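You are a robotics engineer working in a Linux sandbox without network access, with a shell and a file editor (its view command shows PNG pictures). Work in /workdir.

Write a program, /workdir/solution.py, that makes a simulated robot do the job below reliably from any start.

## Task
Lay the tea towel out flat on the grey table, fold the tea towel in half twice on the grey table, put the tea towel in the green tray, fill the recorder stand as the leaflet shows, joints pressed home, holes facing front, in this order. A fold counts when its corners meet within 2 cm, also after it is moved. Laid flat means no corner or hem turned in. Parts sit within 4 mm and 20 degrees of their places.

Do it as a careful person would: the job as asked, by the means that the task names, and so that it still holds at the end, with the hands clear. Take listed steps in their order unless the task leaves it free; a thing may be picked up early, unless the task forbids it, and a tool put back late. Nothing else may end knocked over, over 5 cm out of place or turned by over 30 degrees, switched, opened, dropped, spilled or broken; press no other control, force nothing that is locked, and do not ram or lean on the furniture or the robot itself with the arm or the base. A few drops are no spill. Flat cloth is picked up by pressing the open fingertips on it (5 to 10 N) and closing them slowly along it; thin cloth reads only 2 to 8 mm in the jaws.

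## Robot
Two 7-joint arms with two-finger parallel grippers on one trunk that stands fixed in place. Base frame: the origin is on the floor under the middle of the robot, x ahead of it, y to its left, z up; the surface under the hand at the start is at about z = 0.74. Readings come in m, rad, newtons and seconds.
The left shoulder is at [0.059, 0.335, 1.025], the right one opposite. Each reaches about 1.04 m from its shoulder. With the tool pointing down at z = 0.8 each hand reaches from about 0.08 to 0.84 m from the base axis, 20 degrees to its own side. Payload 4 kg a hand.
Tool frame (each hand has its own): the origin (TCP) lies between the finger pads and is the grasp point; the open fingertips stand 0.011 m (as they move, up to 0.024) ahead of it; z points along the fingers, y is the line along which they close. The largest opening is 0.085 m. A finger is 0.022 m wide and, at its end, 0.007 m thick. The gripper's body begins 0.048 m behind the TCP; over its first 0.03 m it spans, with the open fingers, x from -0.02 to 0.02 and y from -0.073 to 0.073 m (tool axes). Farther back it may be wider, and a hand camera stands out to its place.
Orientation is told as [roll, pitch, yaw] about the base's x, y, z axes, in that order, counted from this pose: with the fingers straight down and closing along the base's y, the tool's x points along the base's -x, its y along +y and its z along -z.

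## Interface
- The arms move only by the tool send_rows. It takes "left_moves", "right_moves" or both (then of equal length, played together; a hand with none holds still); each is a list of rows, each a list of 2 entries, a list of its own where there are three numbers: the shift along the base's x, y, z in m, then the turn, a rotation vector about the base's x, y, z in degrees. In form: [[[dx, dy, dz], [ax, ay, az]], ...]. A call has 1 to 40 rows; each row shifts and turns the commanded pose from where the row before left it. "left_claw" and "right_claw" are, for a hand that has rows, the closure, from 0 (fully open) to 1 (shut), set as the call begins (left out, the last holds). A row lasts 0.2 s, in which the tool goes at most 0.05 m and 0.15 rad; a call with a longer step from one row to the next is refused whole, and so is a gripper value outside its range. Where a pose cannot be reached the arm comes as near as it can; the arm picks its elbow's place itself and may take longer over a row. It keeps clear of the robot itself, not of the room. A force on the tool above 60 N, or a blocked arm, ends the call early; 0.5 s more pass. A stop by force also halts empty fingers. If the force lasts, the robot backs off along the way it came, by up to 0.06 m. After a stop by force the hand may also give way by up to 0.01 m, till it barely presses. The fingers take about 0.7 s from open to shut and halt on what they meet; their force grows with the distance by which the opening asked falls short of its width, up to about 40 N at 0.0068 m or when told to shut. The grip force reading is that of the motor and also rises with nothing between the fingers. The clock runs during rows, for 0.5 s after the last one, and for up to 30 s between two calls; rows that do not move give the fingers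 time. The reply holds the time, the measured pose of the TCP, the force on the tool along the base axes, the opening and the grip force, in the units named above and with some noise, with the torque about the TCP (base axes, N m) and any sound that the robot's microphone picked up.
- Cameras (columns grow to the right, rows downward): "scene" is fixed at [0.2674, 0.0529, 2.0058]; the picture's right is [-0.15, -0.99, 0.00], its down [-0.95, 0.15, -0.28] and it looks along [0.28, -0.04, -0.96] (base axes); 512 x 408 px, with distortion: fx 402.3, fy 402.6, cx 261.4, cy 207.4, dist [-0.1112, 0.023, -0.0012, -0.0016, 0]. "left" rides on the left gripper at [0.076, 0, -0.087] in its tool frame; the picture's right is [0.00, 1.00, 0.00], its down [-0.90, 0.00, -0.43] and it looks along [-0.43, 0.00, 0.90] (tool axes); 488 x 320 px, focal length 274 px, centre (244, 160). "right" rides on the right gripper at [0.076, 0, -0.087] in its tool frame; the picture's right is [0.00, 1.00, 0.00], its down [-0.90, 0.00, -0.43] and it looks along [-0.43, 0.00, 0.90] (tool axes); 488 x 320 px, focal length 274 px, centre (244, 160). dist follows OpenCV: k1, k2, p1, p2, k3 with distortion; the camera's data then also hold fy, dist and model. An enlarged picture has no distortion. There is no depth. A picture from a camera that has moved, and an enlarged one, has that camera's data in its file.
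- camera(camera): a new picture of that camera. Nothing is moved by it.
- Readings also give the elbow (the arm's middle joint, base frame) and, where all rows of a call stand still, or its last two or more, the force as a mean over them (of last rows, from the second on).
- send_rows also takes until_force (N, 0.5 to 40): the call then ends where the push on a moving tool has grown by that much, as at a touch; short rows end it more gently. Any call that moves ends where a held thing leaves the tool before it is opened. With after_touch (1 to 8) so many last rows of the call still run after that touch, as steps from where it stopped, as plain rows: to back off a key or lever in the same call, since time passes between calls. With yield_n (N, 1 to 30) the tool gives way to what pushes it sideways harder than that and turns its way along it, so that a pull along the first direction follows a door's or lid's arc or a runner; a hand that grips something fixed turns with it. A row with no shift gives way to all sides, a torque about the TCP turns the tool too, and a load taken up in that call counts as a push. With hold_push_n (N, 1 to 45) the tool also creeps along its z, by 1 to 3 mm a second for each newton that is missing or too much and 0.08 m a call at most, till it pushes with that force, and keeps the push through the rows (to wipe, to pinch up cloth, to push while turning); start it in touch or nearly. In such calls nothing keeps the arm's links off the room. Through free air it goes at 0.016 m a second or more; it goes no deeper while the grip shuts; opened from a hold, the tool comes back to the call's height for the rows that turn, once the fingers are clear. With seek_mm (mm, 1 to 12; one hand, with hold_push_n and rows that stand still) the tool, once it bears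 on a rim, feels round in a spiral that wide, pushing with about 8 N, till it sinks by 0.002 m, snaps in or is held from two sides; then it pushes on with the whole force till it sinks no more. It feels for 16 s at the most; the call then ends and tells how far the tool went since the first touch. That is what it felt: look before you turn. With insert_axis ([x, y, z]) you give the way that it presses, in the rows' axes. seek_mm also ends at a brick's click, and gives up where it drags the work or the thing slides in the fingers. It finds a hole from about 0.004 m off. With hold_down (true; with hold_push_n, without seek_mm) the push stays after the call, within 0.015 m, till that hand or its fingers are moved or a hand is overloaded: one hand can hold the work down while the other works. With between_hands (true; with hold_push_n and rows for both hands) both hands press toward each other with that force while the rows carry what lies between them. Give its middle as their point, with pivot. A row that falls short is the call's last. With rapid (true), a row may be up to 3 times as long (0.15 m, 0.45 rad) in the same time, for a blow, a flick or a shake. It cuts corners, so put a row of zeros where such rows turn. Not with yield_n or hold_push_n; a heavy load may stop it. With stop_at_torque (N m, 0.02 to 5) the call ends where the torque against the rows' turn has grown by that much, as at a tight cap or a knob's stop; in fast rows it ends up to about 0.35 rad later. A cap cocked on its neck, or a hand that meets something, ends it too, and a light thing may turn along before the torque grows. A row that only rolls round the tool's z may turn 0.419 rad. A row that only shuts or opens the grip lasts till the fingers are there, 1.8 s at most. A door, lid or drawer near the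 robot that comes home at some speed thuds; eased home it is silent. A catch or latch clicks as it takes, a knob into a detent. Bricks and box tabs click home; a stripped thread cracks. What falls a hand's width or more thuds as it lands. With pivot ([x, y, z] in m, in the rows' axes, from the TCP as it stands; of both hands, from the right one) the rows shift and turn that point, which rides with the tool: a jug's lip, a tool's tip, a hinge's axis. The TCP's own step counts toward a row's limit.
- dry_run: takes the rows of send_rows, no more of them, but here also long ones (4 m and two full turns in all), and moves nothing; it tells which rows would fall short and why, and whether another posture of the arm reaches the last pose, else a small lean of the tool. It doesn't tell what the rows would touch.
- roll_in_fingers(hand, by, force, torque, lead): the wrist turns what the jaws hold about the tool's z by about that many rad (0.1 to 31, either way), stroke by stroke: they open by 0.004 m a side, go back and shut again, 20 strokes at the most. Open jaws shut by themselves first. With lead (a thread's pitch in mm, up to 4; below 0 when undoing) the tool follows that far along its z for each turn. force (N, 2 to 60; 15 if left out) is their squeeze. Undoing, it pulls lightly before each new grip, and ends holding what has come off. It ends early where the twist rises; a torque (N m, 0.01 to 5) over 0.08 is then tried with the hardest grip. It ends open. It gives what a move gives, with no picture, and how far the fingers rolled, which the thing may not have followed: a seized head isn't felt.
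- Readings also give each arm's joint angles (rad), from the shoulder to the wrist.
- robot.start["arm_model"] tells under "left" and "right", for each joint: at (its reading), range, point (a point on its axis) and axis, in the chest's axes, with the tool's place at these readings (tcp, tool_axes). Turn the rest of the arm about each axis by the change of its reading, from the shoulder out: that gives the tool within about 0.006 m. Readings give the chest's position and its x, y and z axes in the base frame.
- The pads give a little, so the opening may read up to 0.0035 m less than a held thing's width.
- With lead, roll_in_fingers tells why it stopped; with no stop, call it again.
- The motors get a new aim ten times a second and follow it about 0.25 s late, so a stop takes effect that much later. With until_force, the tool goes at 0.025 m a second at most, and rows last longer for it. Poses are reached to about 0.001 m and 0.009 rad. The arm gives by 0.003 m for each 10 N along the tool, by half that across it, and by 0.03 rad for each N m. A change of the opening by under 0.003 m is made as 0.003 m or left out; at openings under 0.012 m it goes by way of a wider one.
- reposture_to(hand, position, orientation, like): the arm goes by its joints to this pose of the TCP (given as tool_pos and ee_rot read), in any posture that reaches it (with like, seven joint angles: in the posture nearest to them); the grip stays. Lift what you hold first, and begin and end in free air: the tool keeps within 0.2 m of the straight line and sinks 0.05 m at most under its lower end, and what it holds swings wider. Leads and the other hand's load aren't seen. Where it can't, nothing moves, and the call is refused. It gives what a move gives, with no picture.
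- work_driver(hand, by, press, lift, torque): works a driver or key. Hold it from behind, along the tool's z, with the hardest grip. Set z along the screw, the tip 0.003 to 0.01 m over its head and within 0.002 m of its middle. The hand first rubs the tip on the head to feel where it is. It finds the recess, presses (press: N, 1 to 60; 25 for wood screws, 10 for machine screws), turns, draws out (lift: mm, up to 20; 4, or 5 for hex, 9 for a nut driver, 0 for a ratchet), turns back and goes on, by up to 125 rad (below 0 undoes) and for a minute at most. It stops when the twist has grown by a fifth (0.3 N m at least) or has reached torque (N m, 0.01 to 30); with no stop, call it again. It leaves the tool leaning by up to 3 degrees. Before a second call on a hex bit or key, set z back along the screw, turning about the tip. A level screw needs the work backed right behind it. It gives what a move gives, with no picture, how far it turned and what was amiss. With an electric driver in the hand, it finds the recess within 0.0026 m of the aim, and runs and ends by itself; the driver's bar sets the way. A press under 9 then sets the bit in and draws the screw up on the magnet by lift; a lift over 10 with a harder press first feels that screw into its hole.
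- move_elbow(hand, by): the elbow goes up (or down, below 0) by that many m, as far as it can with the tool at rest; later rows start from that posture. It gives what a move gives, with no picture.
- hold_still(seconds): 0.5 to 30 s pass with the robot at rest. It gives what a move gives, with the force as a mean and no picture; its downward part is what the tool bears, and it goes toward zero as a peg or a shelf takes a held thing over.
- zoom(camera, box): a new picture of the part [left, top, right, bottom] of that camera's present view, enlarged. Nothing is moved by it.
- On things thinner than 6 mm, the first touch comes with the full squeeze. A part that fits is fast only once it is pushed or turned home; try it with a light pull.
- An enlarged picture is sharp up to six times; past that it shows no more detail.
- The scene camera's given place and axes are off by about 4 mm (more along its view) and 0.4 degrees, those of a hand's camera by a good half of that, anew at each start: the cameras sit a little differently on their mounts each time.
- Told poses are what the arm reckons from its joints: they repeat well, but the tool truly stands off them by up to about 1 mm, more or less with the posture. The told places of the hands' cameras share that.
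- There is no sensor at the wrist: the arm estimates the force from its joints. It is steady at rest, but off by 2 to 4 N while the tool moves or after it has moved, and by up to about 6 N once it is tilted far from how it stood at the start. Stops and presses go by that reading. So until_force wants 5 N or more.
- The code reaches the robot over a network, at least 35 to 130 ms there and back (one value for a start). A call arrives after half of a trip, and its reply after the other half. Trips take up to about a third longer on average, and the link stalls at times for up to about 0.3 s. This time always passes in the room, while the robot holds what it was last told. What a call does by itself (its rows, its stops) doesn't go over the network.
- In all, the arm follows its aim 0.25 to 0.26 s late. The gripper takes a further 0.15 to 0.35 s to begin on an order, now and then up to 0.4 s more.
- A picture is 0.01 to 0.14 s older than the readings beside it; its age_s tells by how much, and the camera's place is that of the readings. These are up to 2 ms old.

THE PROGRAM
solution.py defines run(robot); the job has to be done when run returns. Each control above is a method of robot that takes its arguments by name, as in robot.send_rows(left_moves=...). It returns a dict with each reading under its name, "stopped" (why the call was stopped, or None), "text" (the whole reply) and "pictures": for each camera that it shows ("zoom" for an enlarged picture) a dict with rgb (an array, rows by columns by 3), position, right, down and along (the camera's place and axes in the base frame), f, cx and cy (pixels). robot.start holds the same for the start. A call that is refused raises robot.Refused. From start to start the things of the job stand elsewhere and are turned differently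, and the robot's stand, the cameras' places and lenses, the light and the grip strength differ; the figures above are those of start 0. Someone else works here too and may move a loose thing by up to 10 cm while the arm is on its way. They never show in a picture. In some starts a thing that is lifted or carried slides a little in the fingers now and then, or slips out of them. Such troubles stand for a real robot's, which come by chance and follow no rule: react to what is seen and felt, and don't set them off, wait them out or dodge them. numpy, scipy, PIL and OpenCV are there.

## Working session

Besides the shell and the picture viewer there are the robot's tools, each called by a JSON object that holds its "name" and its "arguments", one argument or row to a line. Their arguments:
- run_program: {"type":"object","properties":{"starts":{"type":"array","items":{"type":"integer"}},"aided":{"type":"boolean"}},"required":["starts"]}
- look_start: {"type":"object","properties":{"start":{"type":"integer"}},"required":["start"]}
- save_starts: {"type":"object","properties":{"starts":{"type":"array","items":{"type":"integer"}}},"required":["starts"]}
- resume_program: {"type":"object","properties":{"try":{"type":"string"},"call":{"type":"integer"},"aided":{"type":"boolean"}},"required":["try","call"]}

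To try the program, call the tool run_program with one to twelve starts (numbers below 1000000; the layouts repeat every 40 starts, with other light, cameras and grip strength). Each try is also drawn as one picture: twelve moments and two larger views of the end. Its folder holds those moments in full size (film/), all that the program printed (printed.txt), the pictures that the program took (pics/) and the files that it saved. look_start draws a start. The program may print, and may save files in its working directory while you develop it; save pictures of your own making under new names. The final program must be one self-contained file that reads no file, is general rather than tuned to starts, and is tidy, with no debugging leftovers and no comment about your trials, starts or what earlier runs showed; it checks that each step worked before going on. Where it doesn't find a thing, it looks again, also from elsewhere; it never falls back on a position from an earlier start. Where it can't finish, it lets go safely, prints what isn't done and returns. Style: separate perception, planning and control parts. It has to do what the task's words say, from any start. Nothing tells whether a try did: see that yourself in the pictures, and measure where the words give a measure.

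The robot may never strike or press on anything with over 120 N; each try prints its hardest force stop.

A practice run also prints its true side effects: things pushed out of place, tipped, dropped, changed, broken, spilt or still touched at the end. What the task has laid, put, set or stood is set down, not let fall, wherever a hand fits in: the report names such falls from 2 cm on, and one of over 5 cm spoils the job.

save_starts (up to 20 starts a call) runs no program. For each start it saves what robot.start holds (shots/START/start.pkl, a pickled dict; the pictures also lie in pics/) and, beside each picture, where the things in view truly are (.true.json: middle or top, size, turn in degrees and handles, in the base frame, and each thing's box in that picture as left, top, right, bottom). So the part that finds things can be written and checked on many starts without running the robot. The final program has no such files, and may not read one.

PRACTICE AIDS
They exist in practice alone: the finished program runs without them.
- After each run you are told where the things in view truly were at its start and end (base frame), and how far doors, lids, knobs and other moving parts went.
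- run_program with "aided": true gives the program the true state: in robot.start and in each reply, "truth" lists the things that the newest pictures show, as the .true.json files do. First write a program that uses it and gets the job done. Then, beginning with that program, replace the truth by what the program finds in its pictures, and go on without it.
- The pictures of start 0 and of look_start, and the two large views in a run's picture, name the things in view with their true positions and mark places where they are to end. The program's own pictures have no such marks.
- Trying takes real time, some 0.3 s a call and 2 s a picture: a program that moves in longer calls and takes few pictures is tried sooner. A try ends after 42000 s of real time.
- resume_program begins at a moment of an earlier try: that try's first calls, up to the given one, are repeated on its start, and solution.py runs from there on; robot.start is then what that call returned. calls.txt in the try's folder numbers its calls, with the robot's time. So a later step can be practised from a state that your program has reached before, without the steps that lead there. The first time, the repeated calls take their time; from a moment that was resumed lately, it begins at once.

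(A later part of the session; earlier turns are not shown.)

View /workdir/view/a.png

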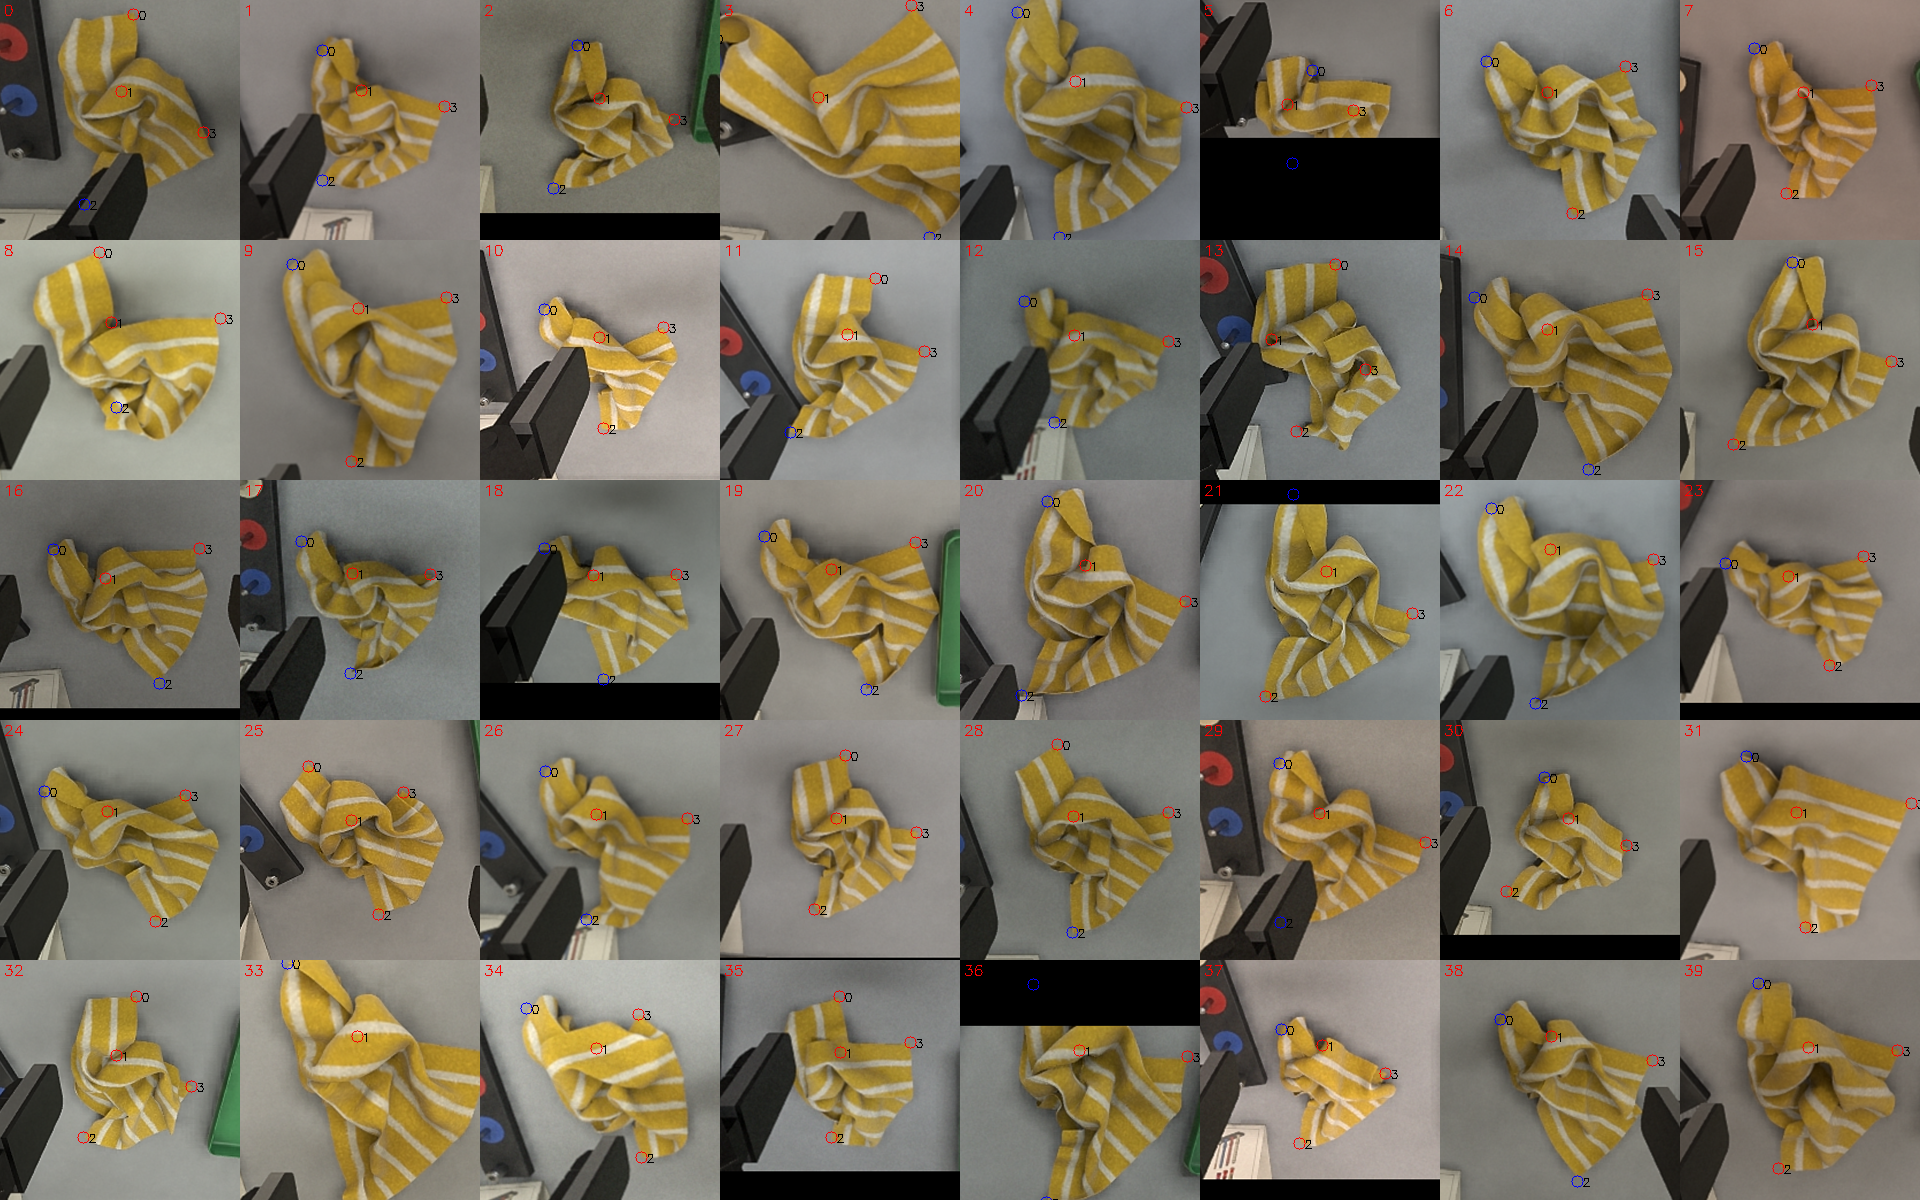

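```bash
cd /workdir
cat > dev/ctl.py <<'E'
import numpy as np, cv2, time
from scipy.spatial.transform import Rotation
UP=np.array([0.,0.,1.]); DOWN_AXES=np.diag([-1.,1.,-1.]); STILL=[[0,0,0],[0,0,0]]
def heading(deg): return np.array([np.cos(np.radians(deg)),np.sin(np.radians(deg))])
def bearing(v): return float(np.degrees(np.arctan2(v[1],v[0])))
def wrap(deg,half=180.): return (deg+half)%(2*half)-half
def unit(v): return np.asarray(v,float)/(np.linalg.norm(v)+1e-12)
def lean_matrix(lean): return Rotation.from_rotvec([lean[1],-lean[0],0],degrees=True).as_matrix()
class Pose:
    def __init__(s,p,yaw=180.,lean=(0,0)): s.p=np.array(p,float); s.yaw=float(yaw); s.lean=np.array(lean,float)
    @property
    def R(s): return lean_matrix(s.lean)@Rotation.from_euler('z',s.yaw,degrees=True).as_matrix()@DOWN_AXES
    @staticmethod
    def of(p,R,near):
        z=R[:,2]; lean=unit(z[:2])*np.degrees(np.arccos(np.clip(-z[2],-1,1)))
        M=lean_matrix(lean).T@R@DOWN_AXES
        return Pose(p,near+wrap(bearing(M[:,0])-near),lean)
    def but(s,p=None,yaw=None,lean=None,z=None,by=(0,0,0)):
        q=Pose(s.p if p is None else p,s.yaw if yaw is None else yaw,s.lean if lean is None else lean)
        if z is not None: q.p[2]=z
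        q.p=q.p+by
        return q
    def toward(s,o,t): return Pose(s.p+t*(o.p-s.p),s.yaw+t*(o.yaw-s.yaw),s.lean+t*(o.lean-s.lean))
    def __repr__(s): return f'{np.round(s.p,4)} yaw {s.yaw:.1f} lean {np.round(s.lean,1)}'
class Arms:
    def __init__(s,robot): s.robot=robot; s.now=robot.start
    def pose(s,h):
        R=Rotation.from_euler('xyz',s.now[h+'_ee_rot']).as_matrix()@DOWN_AXES
        j7=np.degrees(s.now[h+'_joint angles'][6])
        return Pose.of(s.now[h+'_tool_pos'],R,180+(-j7 if h=='left' else j7))
    def gap(s,h): return s.now[h+'_finger_gap']
    def force(s,h): return np.array(s.now[h+'_ft_force'])
    def rows(s,paths,step,turn=8.):
        rows={h:[] for h in paths}; at={h:s.pose(h) for h in paths}
        for leg in zip(*paths.values()):
            leg=dict(zip(paths,leg))
            n=max(1,*(int(np.ceil(max(np.linalg.norm(q.p-at[h].p)/step,(abs(q.yaw-at[h].yaw)+np.linalg.norm(q.lean-at[h].lean))/turn))) for h,q in leg.items()))
            for h,q in leg.items():
                way=[at[h].toward(q,k/n) for k in range(n+1)]
                rows[h]+=[[(b.p-a.p).tolist(),Rotation.from_matrix(b.R@a.R.T).as_rotvec(degrees=True).tolist()] for a,b in zip(way,way[1:])]
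                at[h]=q
        return rows
    def move(s,paths,step=0.045,claw=None,rest=0,**kw):
        paths={h:(v if isinstance(v,list) else [v]) for h,v in paths.items()}
        rows={h:r+[STILL]*rest for h,r in s.rows(paths,step).items()}
        n=len(next(iter(rows.values())))
        for k in range(0,n,40):
            a={h+'_moves':r[k:k+40] for h,r in rows.items()}
            if claw is not None: a.update({h+'_claw':claw for h in rows})
            s.now=s.robot.send_rows(**a,**kw)
            if s.now['stopped']: break
        return s.now['stopped']
    def grip(s,hands,claw,n=1,**kw):
        a={}
        for h in hands: a[h+'_moves']=[STILL]*n; a[h+'_claw']=claw
        s.now=s.robot.send_rows(**a,**kw)
    def show(s,tag='',hands=('left','right')):
        l=s.now
        for h in hands: print(f"{tag} t{l['time_s']} {h[0]} {s.pose(h)} F{l[h+'_ft_force']} gap {l[h+'_finger_gap']} q{np.round(l[h+'_joint angles'],2).tolist()}",(l['stopped'] or '')[:60])
def truth(r): return {t['name']:t for t in r.get('truth',[])}
def tw(r):
    t=truth(r).get('tea towel')
    if t: print('   towel',t['own_corners'],t['lies_open'],t['top_z'],{k:v for k,v in t.items() if k not in('name','centre','corners','own_corners','lies_open','top_z')})
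    return t
E
cat > solution.py <<'E'
import sys,os
sys.path.insert(0,'/workdir/dev')
from ctl import *
def run(robot):
    t0=time.time()
    a=Arms(robot); T=truth(robot.start); a.show('start')
    a.move({'left':Pose([0.55,0.2,1.15],180,(25,0)),'right':Pose([0.55,-0.2,1.15],180,(25,0))}); a.show('survey')
    robot.camera(camera='left'); robot.camera(camera='right')
    t=T['tea towel']; cen=np.array(t['centre'])
    for h,i in (('left',3),('right',2)):
        c=np.array(t['own_corners'][i]); d=unit((cen-c)[:2]); p=c[:2]+0.02*d
        yaw=180+wrap(bearing(d)-90-180,90)
        q=Pose([*p,0.85],yaw,(0,0) if p[0]<0.75 else (8,0))
        a.move({h:[q,q.but(z=0.768)]},claw=0.45,step=0.04); a.show('over',[h])
        a.grip([h],0.45,4,hold_push_n=7); a.show('push',[h])
        a.grip([h],0.72,2,hold_push_n=7); a.show('cl',[h])
        a.grip([h],1.0,2,hold_push_n=7); a.show('cl',[h])
        a.move({h:a.pose(h).but(z=0.79)}); 
        t=tw(robot.camera(camera=h)) or t
    L,R=a.pose('left'),a.pose('right'); y0=cen[1]+0.04
    print('real',time.time()-t0)
    a.move({'left':[L.but(z=0.95),Pose([0.72,y0+0.09,1.15],180,(45,0))],'right':[R.but(z=0.95),Pose([0.72,y0-0.09,1.15],180,(45,0))]},step=0.03); a.show('up')
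    tw(robot.camera(camera='scene'))
    L,R=a.pose('left'),a.pose('right')
    for k in range(7):
        w=0.1+0.005*k
        a.move({'left':L.but(p=[0.72,y0+w,1.15]),'right':R.but(p=[0.72,y0-w,1.15])},rest=2); a.show('w%.3f'%w)
        if abs(a.force('left')[1]-a.force('right')[1])>12: break
    tw(robot.camera(camera='scene')); robot.camera(camera='left')
    print('real',time.time()-t0)
E
```

```text
(no output)
```

{"name": "run_program", "arguments": {
  "starts": [1,7,16],
  "aided": true
}}

```text
start 1: the program ran to its end; ended at 45 s after 26 calls; force stops 0; side effects: drying towel is still touched; picture: runs/008_start1/film.png
truly, at the start (base frame, m): tea towel middle [0.645, -0.029, 0.756], its own corners [[0.527, -0.063, 0.772], [0.603, -0.026, 0.741], [0.762, -0.101, 0.758], [0.63, 0.097, 0.741]], 29% lying open; grey table top [0.724, -0.016, 0.74], turned -88.0 degrees; towel tray top [0.657, 0.32, 0.744], turned -91.0 degrees; recorder stand middle [0.624, -0.255, 0.765], turned -87.0 degrees; cleaning rod middle [0.773, -0.402, 0.855], turned -81.0 degrees; cream foot joint middle [0.571, -0.372, 0.781], turned -81.0 degrees; red foot joint middle [0.518, -0.449, 0.781], turned -81.0 degrees; blue foot joint middle [0.508, -0.382, 0.781], turned -81.0 degrees; cream middle joint middle [0.645, -0.429, 0.835], turned -81.0 degrees; cream head joint middle [0.697, -0.352, 0.811], turned -81.0 degrees; red middle joint middle [0.708, -0.419, 0.835], turned -81.0 degrees; red head joint middle [0.634, -0.362, 0.811], turned -81.0 degrees; blue middle joint middle [0.761, -0.342, 0.835], turned -81.0 degrees; blue head joint middle [0.582, -0.439, 0.811], turned -81.0 degrees; drying board middle [0.64, -0.395, 0.759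], turned -81.0 degrees; green tray middle [0.657, 0.32, 0.755], turned -91.0 degrees
truly, at the end (base frame, m): tea towel middle [0.676, 0.01, 0.844], its own corners [[0.52, 0.004, 0.741], [0.635, 0.009, 0.741], [0.725, -0.1, 0.954], [0.683, 0.105, 1.01]], 28% lying open; grey table top [0.724, -0.016, 0.74], turned -88.0 degrees; towel tray top [0.657, 0.32, 0.744], turned -91.0 degrees; recorder stand middle [0.624, -0.255, 0.765], turned -87.0 degrees; cleaning rod middle [0.773, -0.402, 0.855], turned -81.0 degrees; cream foot joint middle [0.571, -0.372, 0.781], turned -81.0 degrees; red foot joint middle [0.518, -0.449, 0.781], turned -81.0 degrees; cream middle joint middle [0.645, -0.429, 0.835], turned -81.0 degrees; cream head joint middle [0.697, -0.352, 0.811], turned -81.0 degrees; red middle joint middle [0.708, -0.419, 0.835], turned -81.0 degrees; red head joint middle [0.634, -0.362, 0.811], turned -81.0 degrees; blue middle joint middle [0.761, -0.342, 0.835], turned -81.0 degrees; blue head joint middle [0.582, -0.439, 0.811], turned -81.0 degrees; leaflet middle [0.936, -0.244, 0.873], turned -93.0 degrees; green tray middle [0.657, 0.32, 0.755], turned -91.0 degrees; drying board middle [0.64, -0.395, 0.759], turned -81.0 degrees
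493
up t31.9 l [0.6324 0.0764 0.8678] yaw 186.6 lean [ 0.3 -0.1] F[-0.6, 1.5, 0.7] gap 0.0028 q[0.47, 0.9, 0.13, 1.03, -0.11, 1.21, -0.47] 
up t31.9 r [ 0.7437 -0.0907  0.8487] yaw 239.2 lean [ 0.3 -0.2] F[-0.5, -1.3, 1.5] gap 0.0028 q[0.35, 1.37, 0.76, 0.03, -0.75, 1.75, 0.7] 
   towel [[0.525, 0.007, 0.741], [0.603, -0.026, 0.741], [0.743, -0.092, 0.836], [0.631, 0.077, 0.843]] 0.31 0.86 {}
w0.100 t34.0 l [0.645  0.0819 0.9085] yaw 186.6 lean [ 0.3 -0.1] F[0.1, 0.3, 0.0] gap 0.0028 q[0.45, 0.89, 0.14, 0.91, -0.11, 1.34, -0.46] 
w0.100 t34.0 r [ 0.7393 -0.0912  0.8803] yaw 239.2 lean [0.6 0.2] F[0.4, -1.0, -0.4] gap 0.0028 q[0.35, 1.32, 0.83, 0.04, -0.82, 1.78, 0.71] 
w0.105 t35.7 l [0.6558 0.0866 0.9423] yaw 186.6 lean [ 0.3 -0.1] F[-1.2, 1.3, 0.2] gap 0.0028 q[0.43, 0.9, 0.14, 0.79, -0.11, 1.46, -0.45] 
w0.105 t35.7 r [ 0.7366 -0.0915  0.8992] yaw 239.2 lean [0.9 0.4] F[0.6, -0.1, 1.5] gap 0.0028 q[0.35, 1.3, 0.84, 0.03, -0.84, 1.81, 0.7] 
w0.110 t37.7 l [0.6664 0.0926 0.9767] yaw 186.6 lean [ 0.3 -0.1] F[0.8, 0.1, 0.4] gap 0.0028 q[0.41, 0.92, 0.14, 0.63, -0.11, 1.59, -0.44] 
w0.110 t37.7 r [ 0.7333 -0.0932  0.9193] yaw 239.2 lean [1.2 0.5] F[0.6, -0.3, 0.3] gap 0.0028 q[0.35, 1.27, 0.9, 0.03, -0.89, 1.83, 0.7] 
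w0.115 t39.8 l [0.6757 0.0978 1.006 ] yaw 186.6 lean [ 0.3 -0.1] F[1.1, -0.4, -0.9] gap 0.0028 q[0.39, 0.96, 0.14, 0.44, -0.12, 1.73, -0.44] 
w0.115 t39.8 r [ 0.7302 -0.0946  0.9379] yaw 239.2 lean [1.6 0.6] F[0.5, -1.1, -0.5] gap 0.0028 q[0.36, 1.24, 0.96, 0.04, -0.95, 1.85, 0.71] 
w0.120 t41.6 l [0.6841 0.1043 1.0334] yaw 186.6 lean [ 0.2 -0.1] F[-0.7, -0.1, -0.1] gap 0.0028 q[0.35, 1.09, 0.14, 0.08, -0.14, 1.97, -0.45] 
w0.120 t41.6 r [ 0.7283 -0.0959  0.9484] yaw 239.2 lean [1.9 0.8] F[-0.4, 0.3, -0.9] gap 0.0028 q[0.35, 1.23, 0.96, 0.02, -0.95, 1.86, 0.7] 
w0.125 t43.5 l [0.6839 0.1041 1.0343] yaw 186.6 lean [ 0.1 -0.1] F[-0.8, -0.4, 0.1] gap 0.0028 q[0.35, 1.1, 0.14, 0.04, -0.14, 2.0, -0.46] 
w0.125 t43.5 r [ 0.726  -0.0976  0.9577] yaw 239.2 lean [2.  0.7] F[0.3, -0.4, -1.9] gap 0.0028 q[0.35, 1.22, 0.96, 0.02, -0.95, 1.88, 0.7] 
w0.130 t45.1 l [0.6838 0.1053 1.0346] yaw 186.6 lean [ 0.2 -0.1] F[0.0, -0.1, 0.3] gap 0.0028 q[0.35, 1.1, 0.14, 0.03, -0.14, 2.0, -0.46] 
w0.130 t45.1 r [ 0.725  -0.0985  0.9668] yaw 238.8 lean [2.4 0.6] F[-0.8, 0.1, -2.7] gap 0.0028 q[0.35, 1.2, 0.96, 0.03, -0.95, 1.88, 0.7] 
   towel [[0.52, 0.004, 0.741], [0.635, 0.009, 0.741], [0.725, -0.1, 0.954], [0.683, 0.105, 1.01]] 0.28 1.027 {}
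real 243.9197814464569

start 7: the program ran to its end; ended at 40 s after 26 calls; force stops 0; side effects: drying towel is still touched; picture: runs/008_start7/film.png
truly, at the start (base frame, m): tea towel middle [0.607, -0.004, 0.758], its own corners [[0.502, -0.056, 0.754], [0.571, 0.001, 0.741], [0.761, -0.042, 0.741], [0.56, 0.098, 0.741]], 27% lying open; grey table top [0.706, -0.069, 0.74], turned -94.0 degrees; towel tray top [0.615, 0.304, 0.744], turned -70.0 degrees; recorder stand middle [0.643, -0.209, 0.765], turned -106.0 degrees; cleaning rod middle [0.715, -0.433, 0.855], turned -82.0 degrees; cream foot joint middle [0.514, -0.397, 0.781], turned -82.0 degrees; red foot joint middle [0.459, -0.473, 0.781], turned -82.0 degrees; blue foot joint middle [0.45, -0.406, 0.781], turned -82.0 degrees; cream middle joint middle [0.586, -0.456, 0.835], turned -82.0 degrees; cream head joint middle [0.641, -0.38, 0.811], turned -82.0 degrees; red middle joint middle [0.65, -0.448, 0.835], turned -82.0 degrees; red head joint middle [0.577, -0.389, 0.811], turned -82.0 degrees; blue middle joint middle [0.704, -0.372, 0.835], turned -82.0 degrees; blue head joint middle [0.523, -0.465, 0.811], turned -82.0 degrees; drying board middle [0.582, -0.423, 0.759], turned -82.0 degrees; leaflet middle [0.889, -0.432, 0.873], turned -95.0 degrees
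truly, at the end (base frame, m): tea towel middle [0.66, 0.102, 0.846], its own corners [[0.526, 0.05, 0.741], [0.593, 0.066, 0.741], [0.738, 0.177, 0.805], [0.672, 0.131, 1.048]], 16% lying open; grey table top [0.706, -0.069, 0.74], turned -94.0 degrees; towel tray top [0.615, 0.304, 0.744], turned -70.0 degrees; recorder stand middle [0.643, -0.209, 0.765], turned -106.0 degrees; cleaning rod middle [0.715, -0.433, 0.855], turned -82.0 degrees; cream foot joint middle [0.514, -0.397, 0.781], turned -82.0 degrees; red foot joint middle [0.459, -0.473, 0.781], turned -82.0 degrees; blue foot joint middle [0.45, -0.406, 0.781], turned -82.0 degrees; cream middle joint middle [0.586, -0.456, 0.835], turned -82.0 degrees; cream head joint middle [0.641, -0.38, 0.811], turned -82.0 degrees; red middle joint middle [0.65, -0.448, 0.835], turned -82.0 degrees; red head joint middle [0.577, -0.389, 0.811], turned -82.0 degrees; blue middle joint middle [0.704, -0.372, 0.835], turned -82.0 degrees; blue head joint middle [0.523, -0.465, 0.811], turned -82.0 degrees; green tray middle [0.615, 0.304, 0.755], turned -70.0 degrees; leaflet middle [0.889, -0.432, 0.873], turned -95.0 degrees
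22036719322205
up t26.8 l [0.5688 0.0802 0.8958] yaw 204.4 lean [-0.  -0.2] F[-0.4, -0.9, -0.4] gap 0.0025 q[0.55, 0.73, 0.19, 1.28, -0.14, 1.14, -0.78] 
up t26.8 r [ 0.7285 -0.0468  0.8872] yaw 252.9 lean [2.3 0. ] F[-1.5, -0.7, -1.3] gap 0.0 q[0.41, 1.32, 0.19, 0.03, -0.17, 1.76, 0.87] 
   towel [[0.505, -0.057, 0.753], [0.571, 0.001, 0.741], [0.773, 0.024, 0.743], [0.568, 0.08, 0.871]] 0.28 0.887 {}
w0.100 t28.7 l [0.5905 0.0881 0.9314] yaw 204.5 lean [-0.1 -0.2] F[-0.5, -0.8, 0.4] gap 0.0025 q[0.52, 0.74, 0.19, 1.14, -0.14, 1.27, -0.76] 
w0.100 t28.7 r [ 0.7268 -0.0488  0.9057] yaw 252.9 lean [2.6 0.3] F[-1.1, 1.7, -0.5] gap 0.0 q[0.4, 1.29, 0.18, 0.04, -0.17, 1.77, 0.88] 
w0.105 t31.1 l [0.6119 0.0971 0.9676] yaw 204.4 lean [-0.1 -0.2] F[0.1, -0.5, 0.9] gap 0.0025 q[0.48, 0.76, 0.2, 0.99, -0.14, 1.4, -0.74] 
w0.105 t31.1 r [ 0.724  -0.0513  0.9247] yaw 252.9 lean [2.9 0.5] F[-0.8, 1.1, -1.7] gap 0.0 q[0.4, 1.27, 0.25, 0.03, -0.24, 1.8, 0.88] 
w0.110 t33.4 l [0.6293 0.1051 0.9977] yaw 204.5 lean [-0.1 -0.2] F[-0.2, -0.7, 0.7] gap 0.0025 q[0.45, 0.79, 0.2, 0.84, -0.14, 1.53, -0.73] 
w0.110 t33.4 r [ 0.7214 -0.0539  0.9441] yaw 252.9 lean [3.4 0.5] F[-3.0, -0.9, -1.4] gap 0.0 q[0.41, 1.23, 0.38, 0.04, -0.36, 1.82, 0.88] 
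w0.115 t35.0 l [0.6483 0.1149 1.0287] yaw 204.5 lean [-0.1 -0.2] F[-0.2, -1.1, 0.9] gap 0.0025 q[0.4, 0.84, 0.2, 0.63, -0.15, 1.68, -0.72] 
w0.115 t35.0 r [ 0.7196 -0.0558  0.9534] yaw 252.9 lean [3.5 0.6] F[-0.3, -0.7, -0.4] gap 0.0 q[0.4, 1.22, 0.38, 0.04, -0.36, 1.83, 0.88] 
w0.120 t37.0 l [0.6622 0.1227 1.0533] yaw 204.4 lean [-0.1 -0.2] F[-0.6, -1.0, 0.6] gap 0.0025 q[0.37, 0.91, 0.2, 0.4, -0.16, 1.83, -0.71] 
w0.120 t37.0 r [ 0.7188 -0.0578  0.9628] yaw 252.9 lean [3.8 0.9] F[-2.5, 0.4, -1.5] gap 0.0 q[0.41, 1.19, 0.38, 0.07, -0.36, 1.82, 0.9] 
w0.125 t38.9 l [0.6729 0.1304 1.0719] yaw 204.4 lean [ 0.2 -0.2] F[-0.1, -0.8, 1.2] gap 0.0025 q[0.31, 1.05, 0.19, 0.04, -0.19, 2.06, -0.74] 
w0.125 t38.9 r [ 0.7172 -0.0604  0.9714] yaw 252.9 lean [3.8 1. ] F[-1.8, -0.7, -1.2] gap 0.0 q[0.4, 1.19, 0.38, 0.05, -0.36, 1.84, 0.89] 
w0.130 t40.2 l [0.6733 0.1312 1.0729] yaw 204.4 lean [ 0.4 -0.2] F[0.5, -0.8, 1.3] gap 0.0025 q[0.31, 1.05, 0.19, 0.02, -0.19, 2.06, -0.74] 
w0.130 t40.2 r [ 0.7166 -0.0623  0.9789] yaw 252.8 lean [4.1 1.1] F[-1.2, 1.9, -1.8] gap 0.0 q[0.39, 1.19, 0.38, 0.02, -0.36, 1.86, 0.89] 
   towel [[0.526, 0.05, 0.741], [0.593, 0.066, 0.741], [0.737, 0.178, 0.805], [0.672, 0.131, 1.048]] 0.17 1.065 {}
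real 211.25007820129395

start 16: the program ran to its end; ended at 42 s after 26 calls; force stops 0; side effects: drying towel is still touched; picture: runs/008_start16/film.png
truly, at the start (base frame, m): tea towel middle [0.596, 0.024, 0.756], its own corners [[0.516, -0.066, 0.748], [0.569, 0.002, 0.741], [0.757, 0.087, 0.768], [0.518, 0.136, 0.741]], 33% lying open; towel tray top [0.483, 0.375, 0.744], turned -95.0 degrees; recorder stand middle [0.562, -0.207, 0.765], turned -64.0 degrees; cleaning rod middle [0.709, -0.485, 0.855], turned -100.0 degrees; cream foot joint middle [0.528, -0.39, 0.781], turned -100.0 degrees; red foot joint middle [0.453, -0.446, 0.781], turned -100.0 degrees; blue foot joint middle [0.465, -0.379, 0.781], turned -100.0 degrees; cream middle joint middle [0.579, -0.468, 0.835], turned -100.0 degrees; cream head joint middle [0.654, -0.412, 0.811], turned -100.0 degrees; red middle joint middle [0.642, -0.479, 0.835], turned -100.0 degrees; red head joint middle [0.591, -0.401, 0.811], turned -100.0 degrees; blue middle joint middle [0.717, -0.423, 0.835], turned -100.0 degrees; blue head joint middle [0.516, -0.457, 0.811], turned -100.0 degrees; drying board middle [0.585, -0.435, 0.759], turned -100.0 degrees; leaflet middle [0.869, -0.28, 0.873], turned -85.0 degrees
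truly, at the end (base frame, m): tea towel middle [0.649, 0.133, 0.854], its own corners [[0.546, 0.118, 0.741], [0.585, 0.075, 0.741], [0.725, 0.145, 0.827], [0.669, 0.165, 1.067]], 17% lying open; grey table top [0.617, 0.004, 0.74], turned -85.0 degrees; towel tray top [0.483, 0.375, 0.744], turned -95.0 degrees; recorder stand middle [0.562, -0.207, 0.765], turned -64.0 degrees; cleaning rod middle [0.709, -0.485, 0.855], turned -100.0 degrees; cream foot joint middle [0.528, -0.39, 0.781], turned -100.0 degrees; cream middle joint middle [0.579, -0.468, 0.835], turned -100.0 degrees; cream head joint middle [0.654, -0.412, 0.811], turned -100.0 degrees; red middle joint middle [0.642, -0.479, 0.835], turned -100.0 degrees; red head joint middle [0.591, -0.401, 0.811], turned -100.0 degrees; blue middle joint middle [0.717, -0.423, 0.835], turned -100.0 degrees; leaflet middle [0.869, -0.28, 0.873], turned -85.0 degrees; green tray middle [0.483, 0.375, 0.755], turned -95.0 degrees
762]] 0.33 0.793 {}
real 129.31794500350952
up t30.3 l [0.5292 0.12   0.9231] yaw 214.8 lean [0.1 0.2] F[0.6, 1.0, -0.2] gap 0.0026 q[0.68, 0.61, 0.44, 1.46, -0.27, 1.13, -0.81] 
up t30.3 r [0.7028 0.0258 0.914 ] yaw 124.0 lean [5.4 0.4] F[-1.3, 0.2, -0.1] gap 0.0 q[0.53, 1.28, 0.52, 0.03, -0.47, 1.75, -1.48] 
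   towel [[0.516, -0.066, 0.748], [0.569, 0.002, 0.741], [0.736, 0.161, 0.741], [0.528, 0.119, 0.9]] 0.32 0.916 {}
w0.100 t32.3 l [0.5563 0.1259 0.955 ] yaw 214.8 lean [0.1 0.3] F[2.0, -0.5, -0.5] gap 0.0026 q[0.64, 0.63, 0.44, 1.32, -0.26, 1.26, -0.79] 
w0.100 t32.3 r [0.7019 0.0188 0.9358] yaw 124.1 lean [5.8 0.5] F[-1.9, -1.0, -1.4] gap 0.0 q[0.52, 1.25, 0.61, 0.03, -0.56, 1.78, -1.47] 
w0.105 t33.6 l [0.5844 0.1336 0.9878] yaw 214.8 lean [-0.   0.3] F[1.1, 0.6, -0.1] gap 0.0026 q[0.58, 0.66, 0.44, 1.14, -0.27, 1.39, -0.78] 
w0.105 t33.6 r [0.7024 0.0142 0.9476] yaw 124.2 lean [6.1 0.6] F[-0.7, 0.2, -1.3] gap 0.0 q[0.52, 1.23, 0.62, 0.04, -0.57, 1.78, -1.46] 
w0.110 t35.6 l [0.6111 0.1412 1.0199] yaw 214.8 lean [0.1 0.3] F[0.9, 0.8, 0.0] gap 0.0026 q[0.52, 0.71, 0.44, 0.95, -0.28, 1.54, -0.77] 
w0.110 t35.6 r [0.7014 0.0106 0.9582] yaw 124.2 lean [6.3 0.8] F[-0.7, 0.3, 0.2] gap 0.0 q[0.52, 1.22, 0.64, 0.03, -0.59, 1.8, -1.46] 
w0.115 t37.2 l [0.6329 0.1489 1.0457] yaw 214.8 lean [0.1 0.3] F[1.2, -0.7, -0.2] gap 0.0026 q[0.46, 0.76, 0.44, 0.76, -0.3, 1.67, -0.77] 
w0.115 t37.2 r [0.7016 0.0068 0.9672] yaw 124.3 lean [6.6 0.9] F[-1.0, 0.2, -0.9] gap 0.0 q[0.51, 1.21, 0.64, 0.02, -0.59, 1.81, -1.46] 
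w0.120 t38.7 l [0.6499 0.156  1.0664] yaw 214.8 lean [-0.   0.3] F[1.4, -0.2, -1.8] gap 0.0026 q[0.4, 0.83, 0.43, 0.56, -0.31, 1.79, -0.78] 
w0.120 t38.7 r [0.7014 0.0032 0.9755] yaw 124.3 lean [6.6 0.9] F[-2.4, 0.9, -0.6] gap 0.0 q[0.5, 1.2, 0.64, 0.02, -0.59, 1.82, -1.45] 
w0.125 t40.3 l [0.6645 0.1621 1.0837] yaw 214.8 lean [0.1 0.3] F[1.9, 0.2, -0.7] gap 0.0026 q[0.33, 0.92, 0.41, 0.3, -0.35, 1.95, -0.81] 
w0.125 t40.3 r [ 0.701  -0.0023  0.9869] yaw 124.4 lean [6.9 1.3] F[-1.0, -0.4, -0.4] gap 0.0 q[0.5, 1.18, 0.64, 0.03, -0.6, 1.83, -1.44] 
w0.130 t42.2 l [0.6704 0.1657 1.0906] yaw 214.8 lean [0.1 0.2] F[1.0, 0.0, -1.5] gap 0.0026 q[0.28, 1.0, 0.4, 0.08, -0.38, 2.07, -0.85] 
w0.130 t42.2 r [ 0.7005 -0.0068  0.9961] yaw 124.3 lean [7.  1.4] F[-1.4, 0.1, 0.4] gap 0.0 q[0.5, 1.16, 0.66, 0.04, -0.62, 1.83, -1.43] 
   towel [[0.546, 0.118, 0.741], [0.585, 0.075, 0.741], [0.716, 0.142, 0.827], [0.669, 0.165, 1.067]] 0.17 1.083 {}
real 224.17633652687073
```

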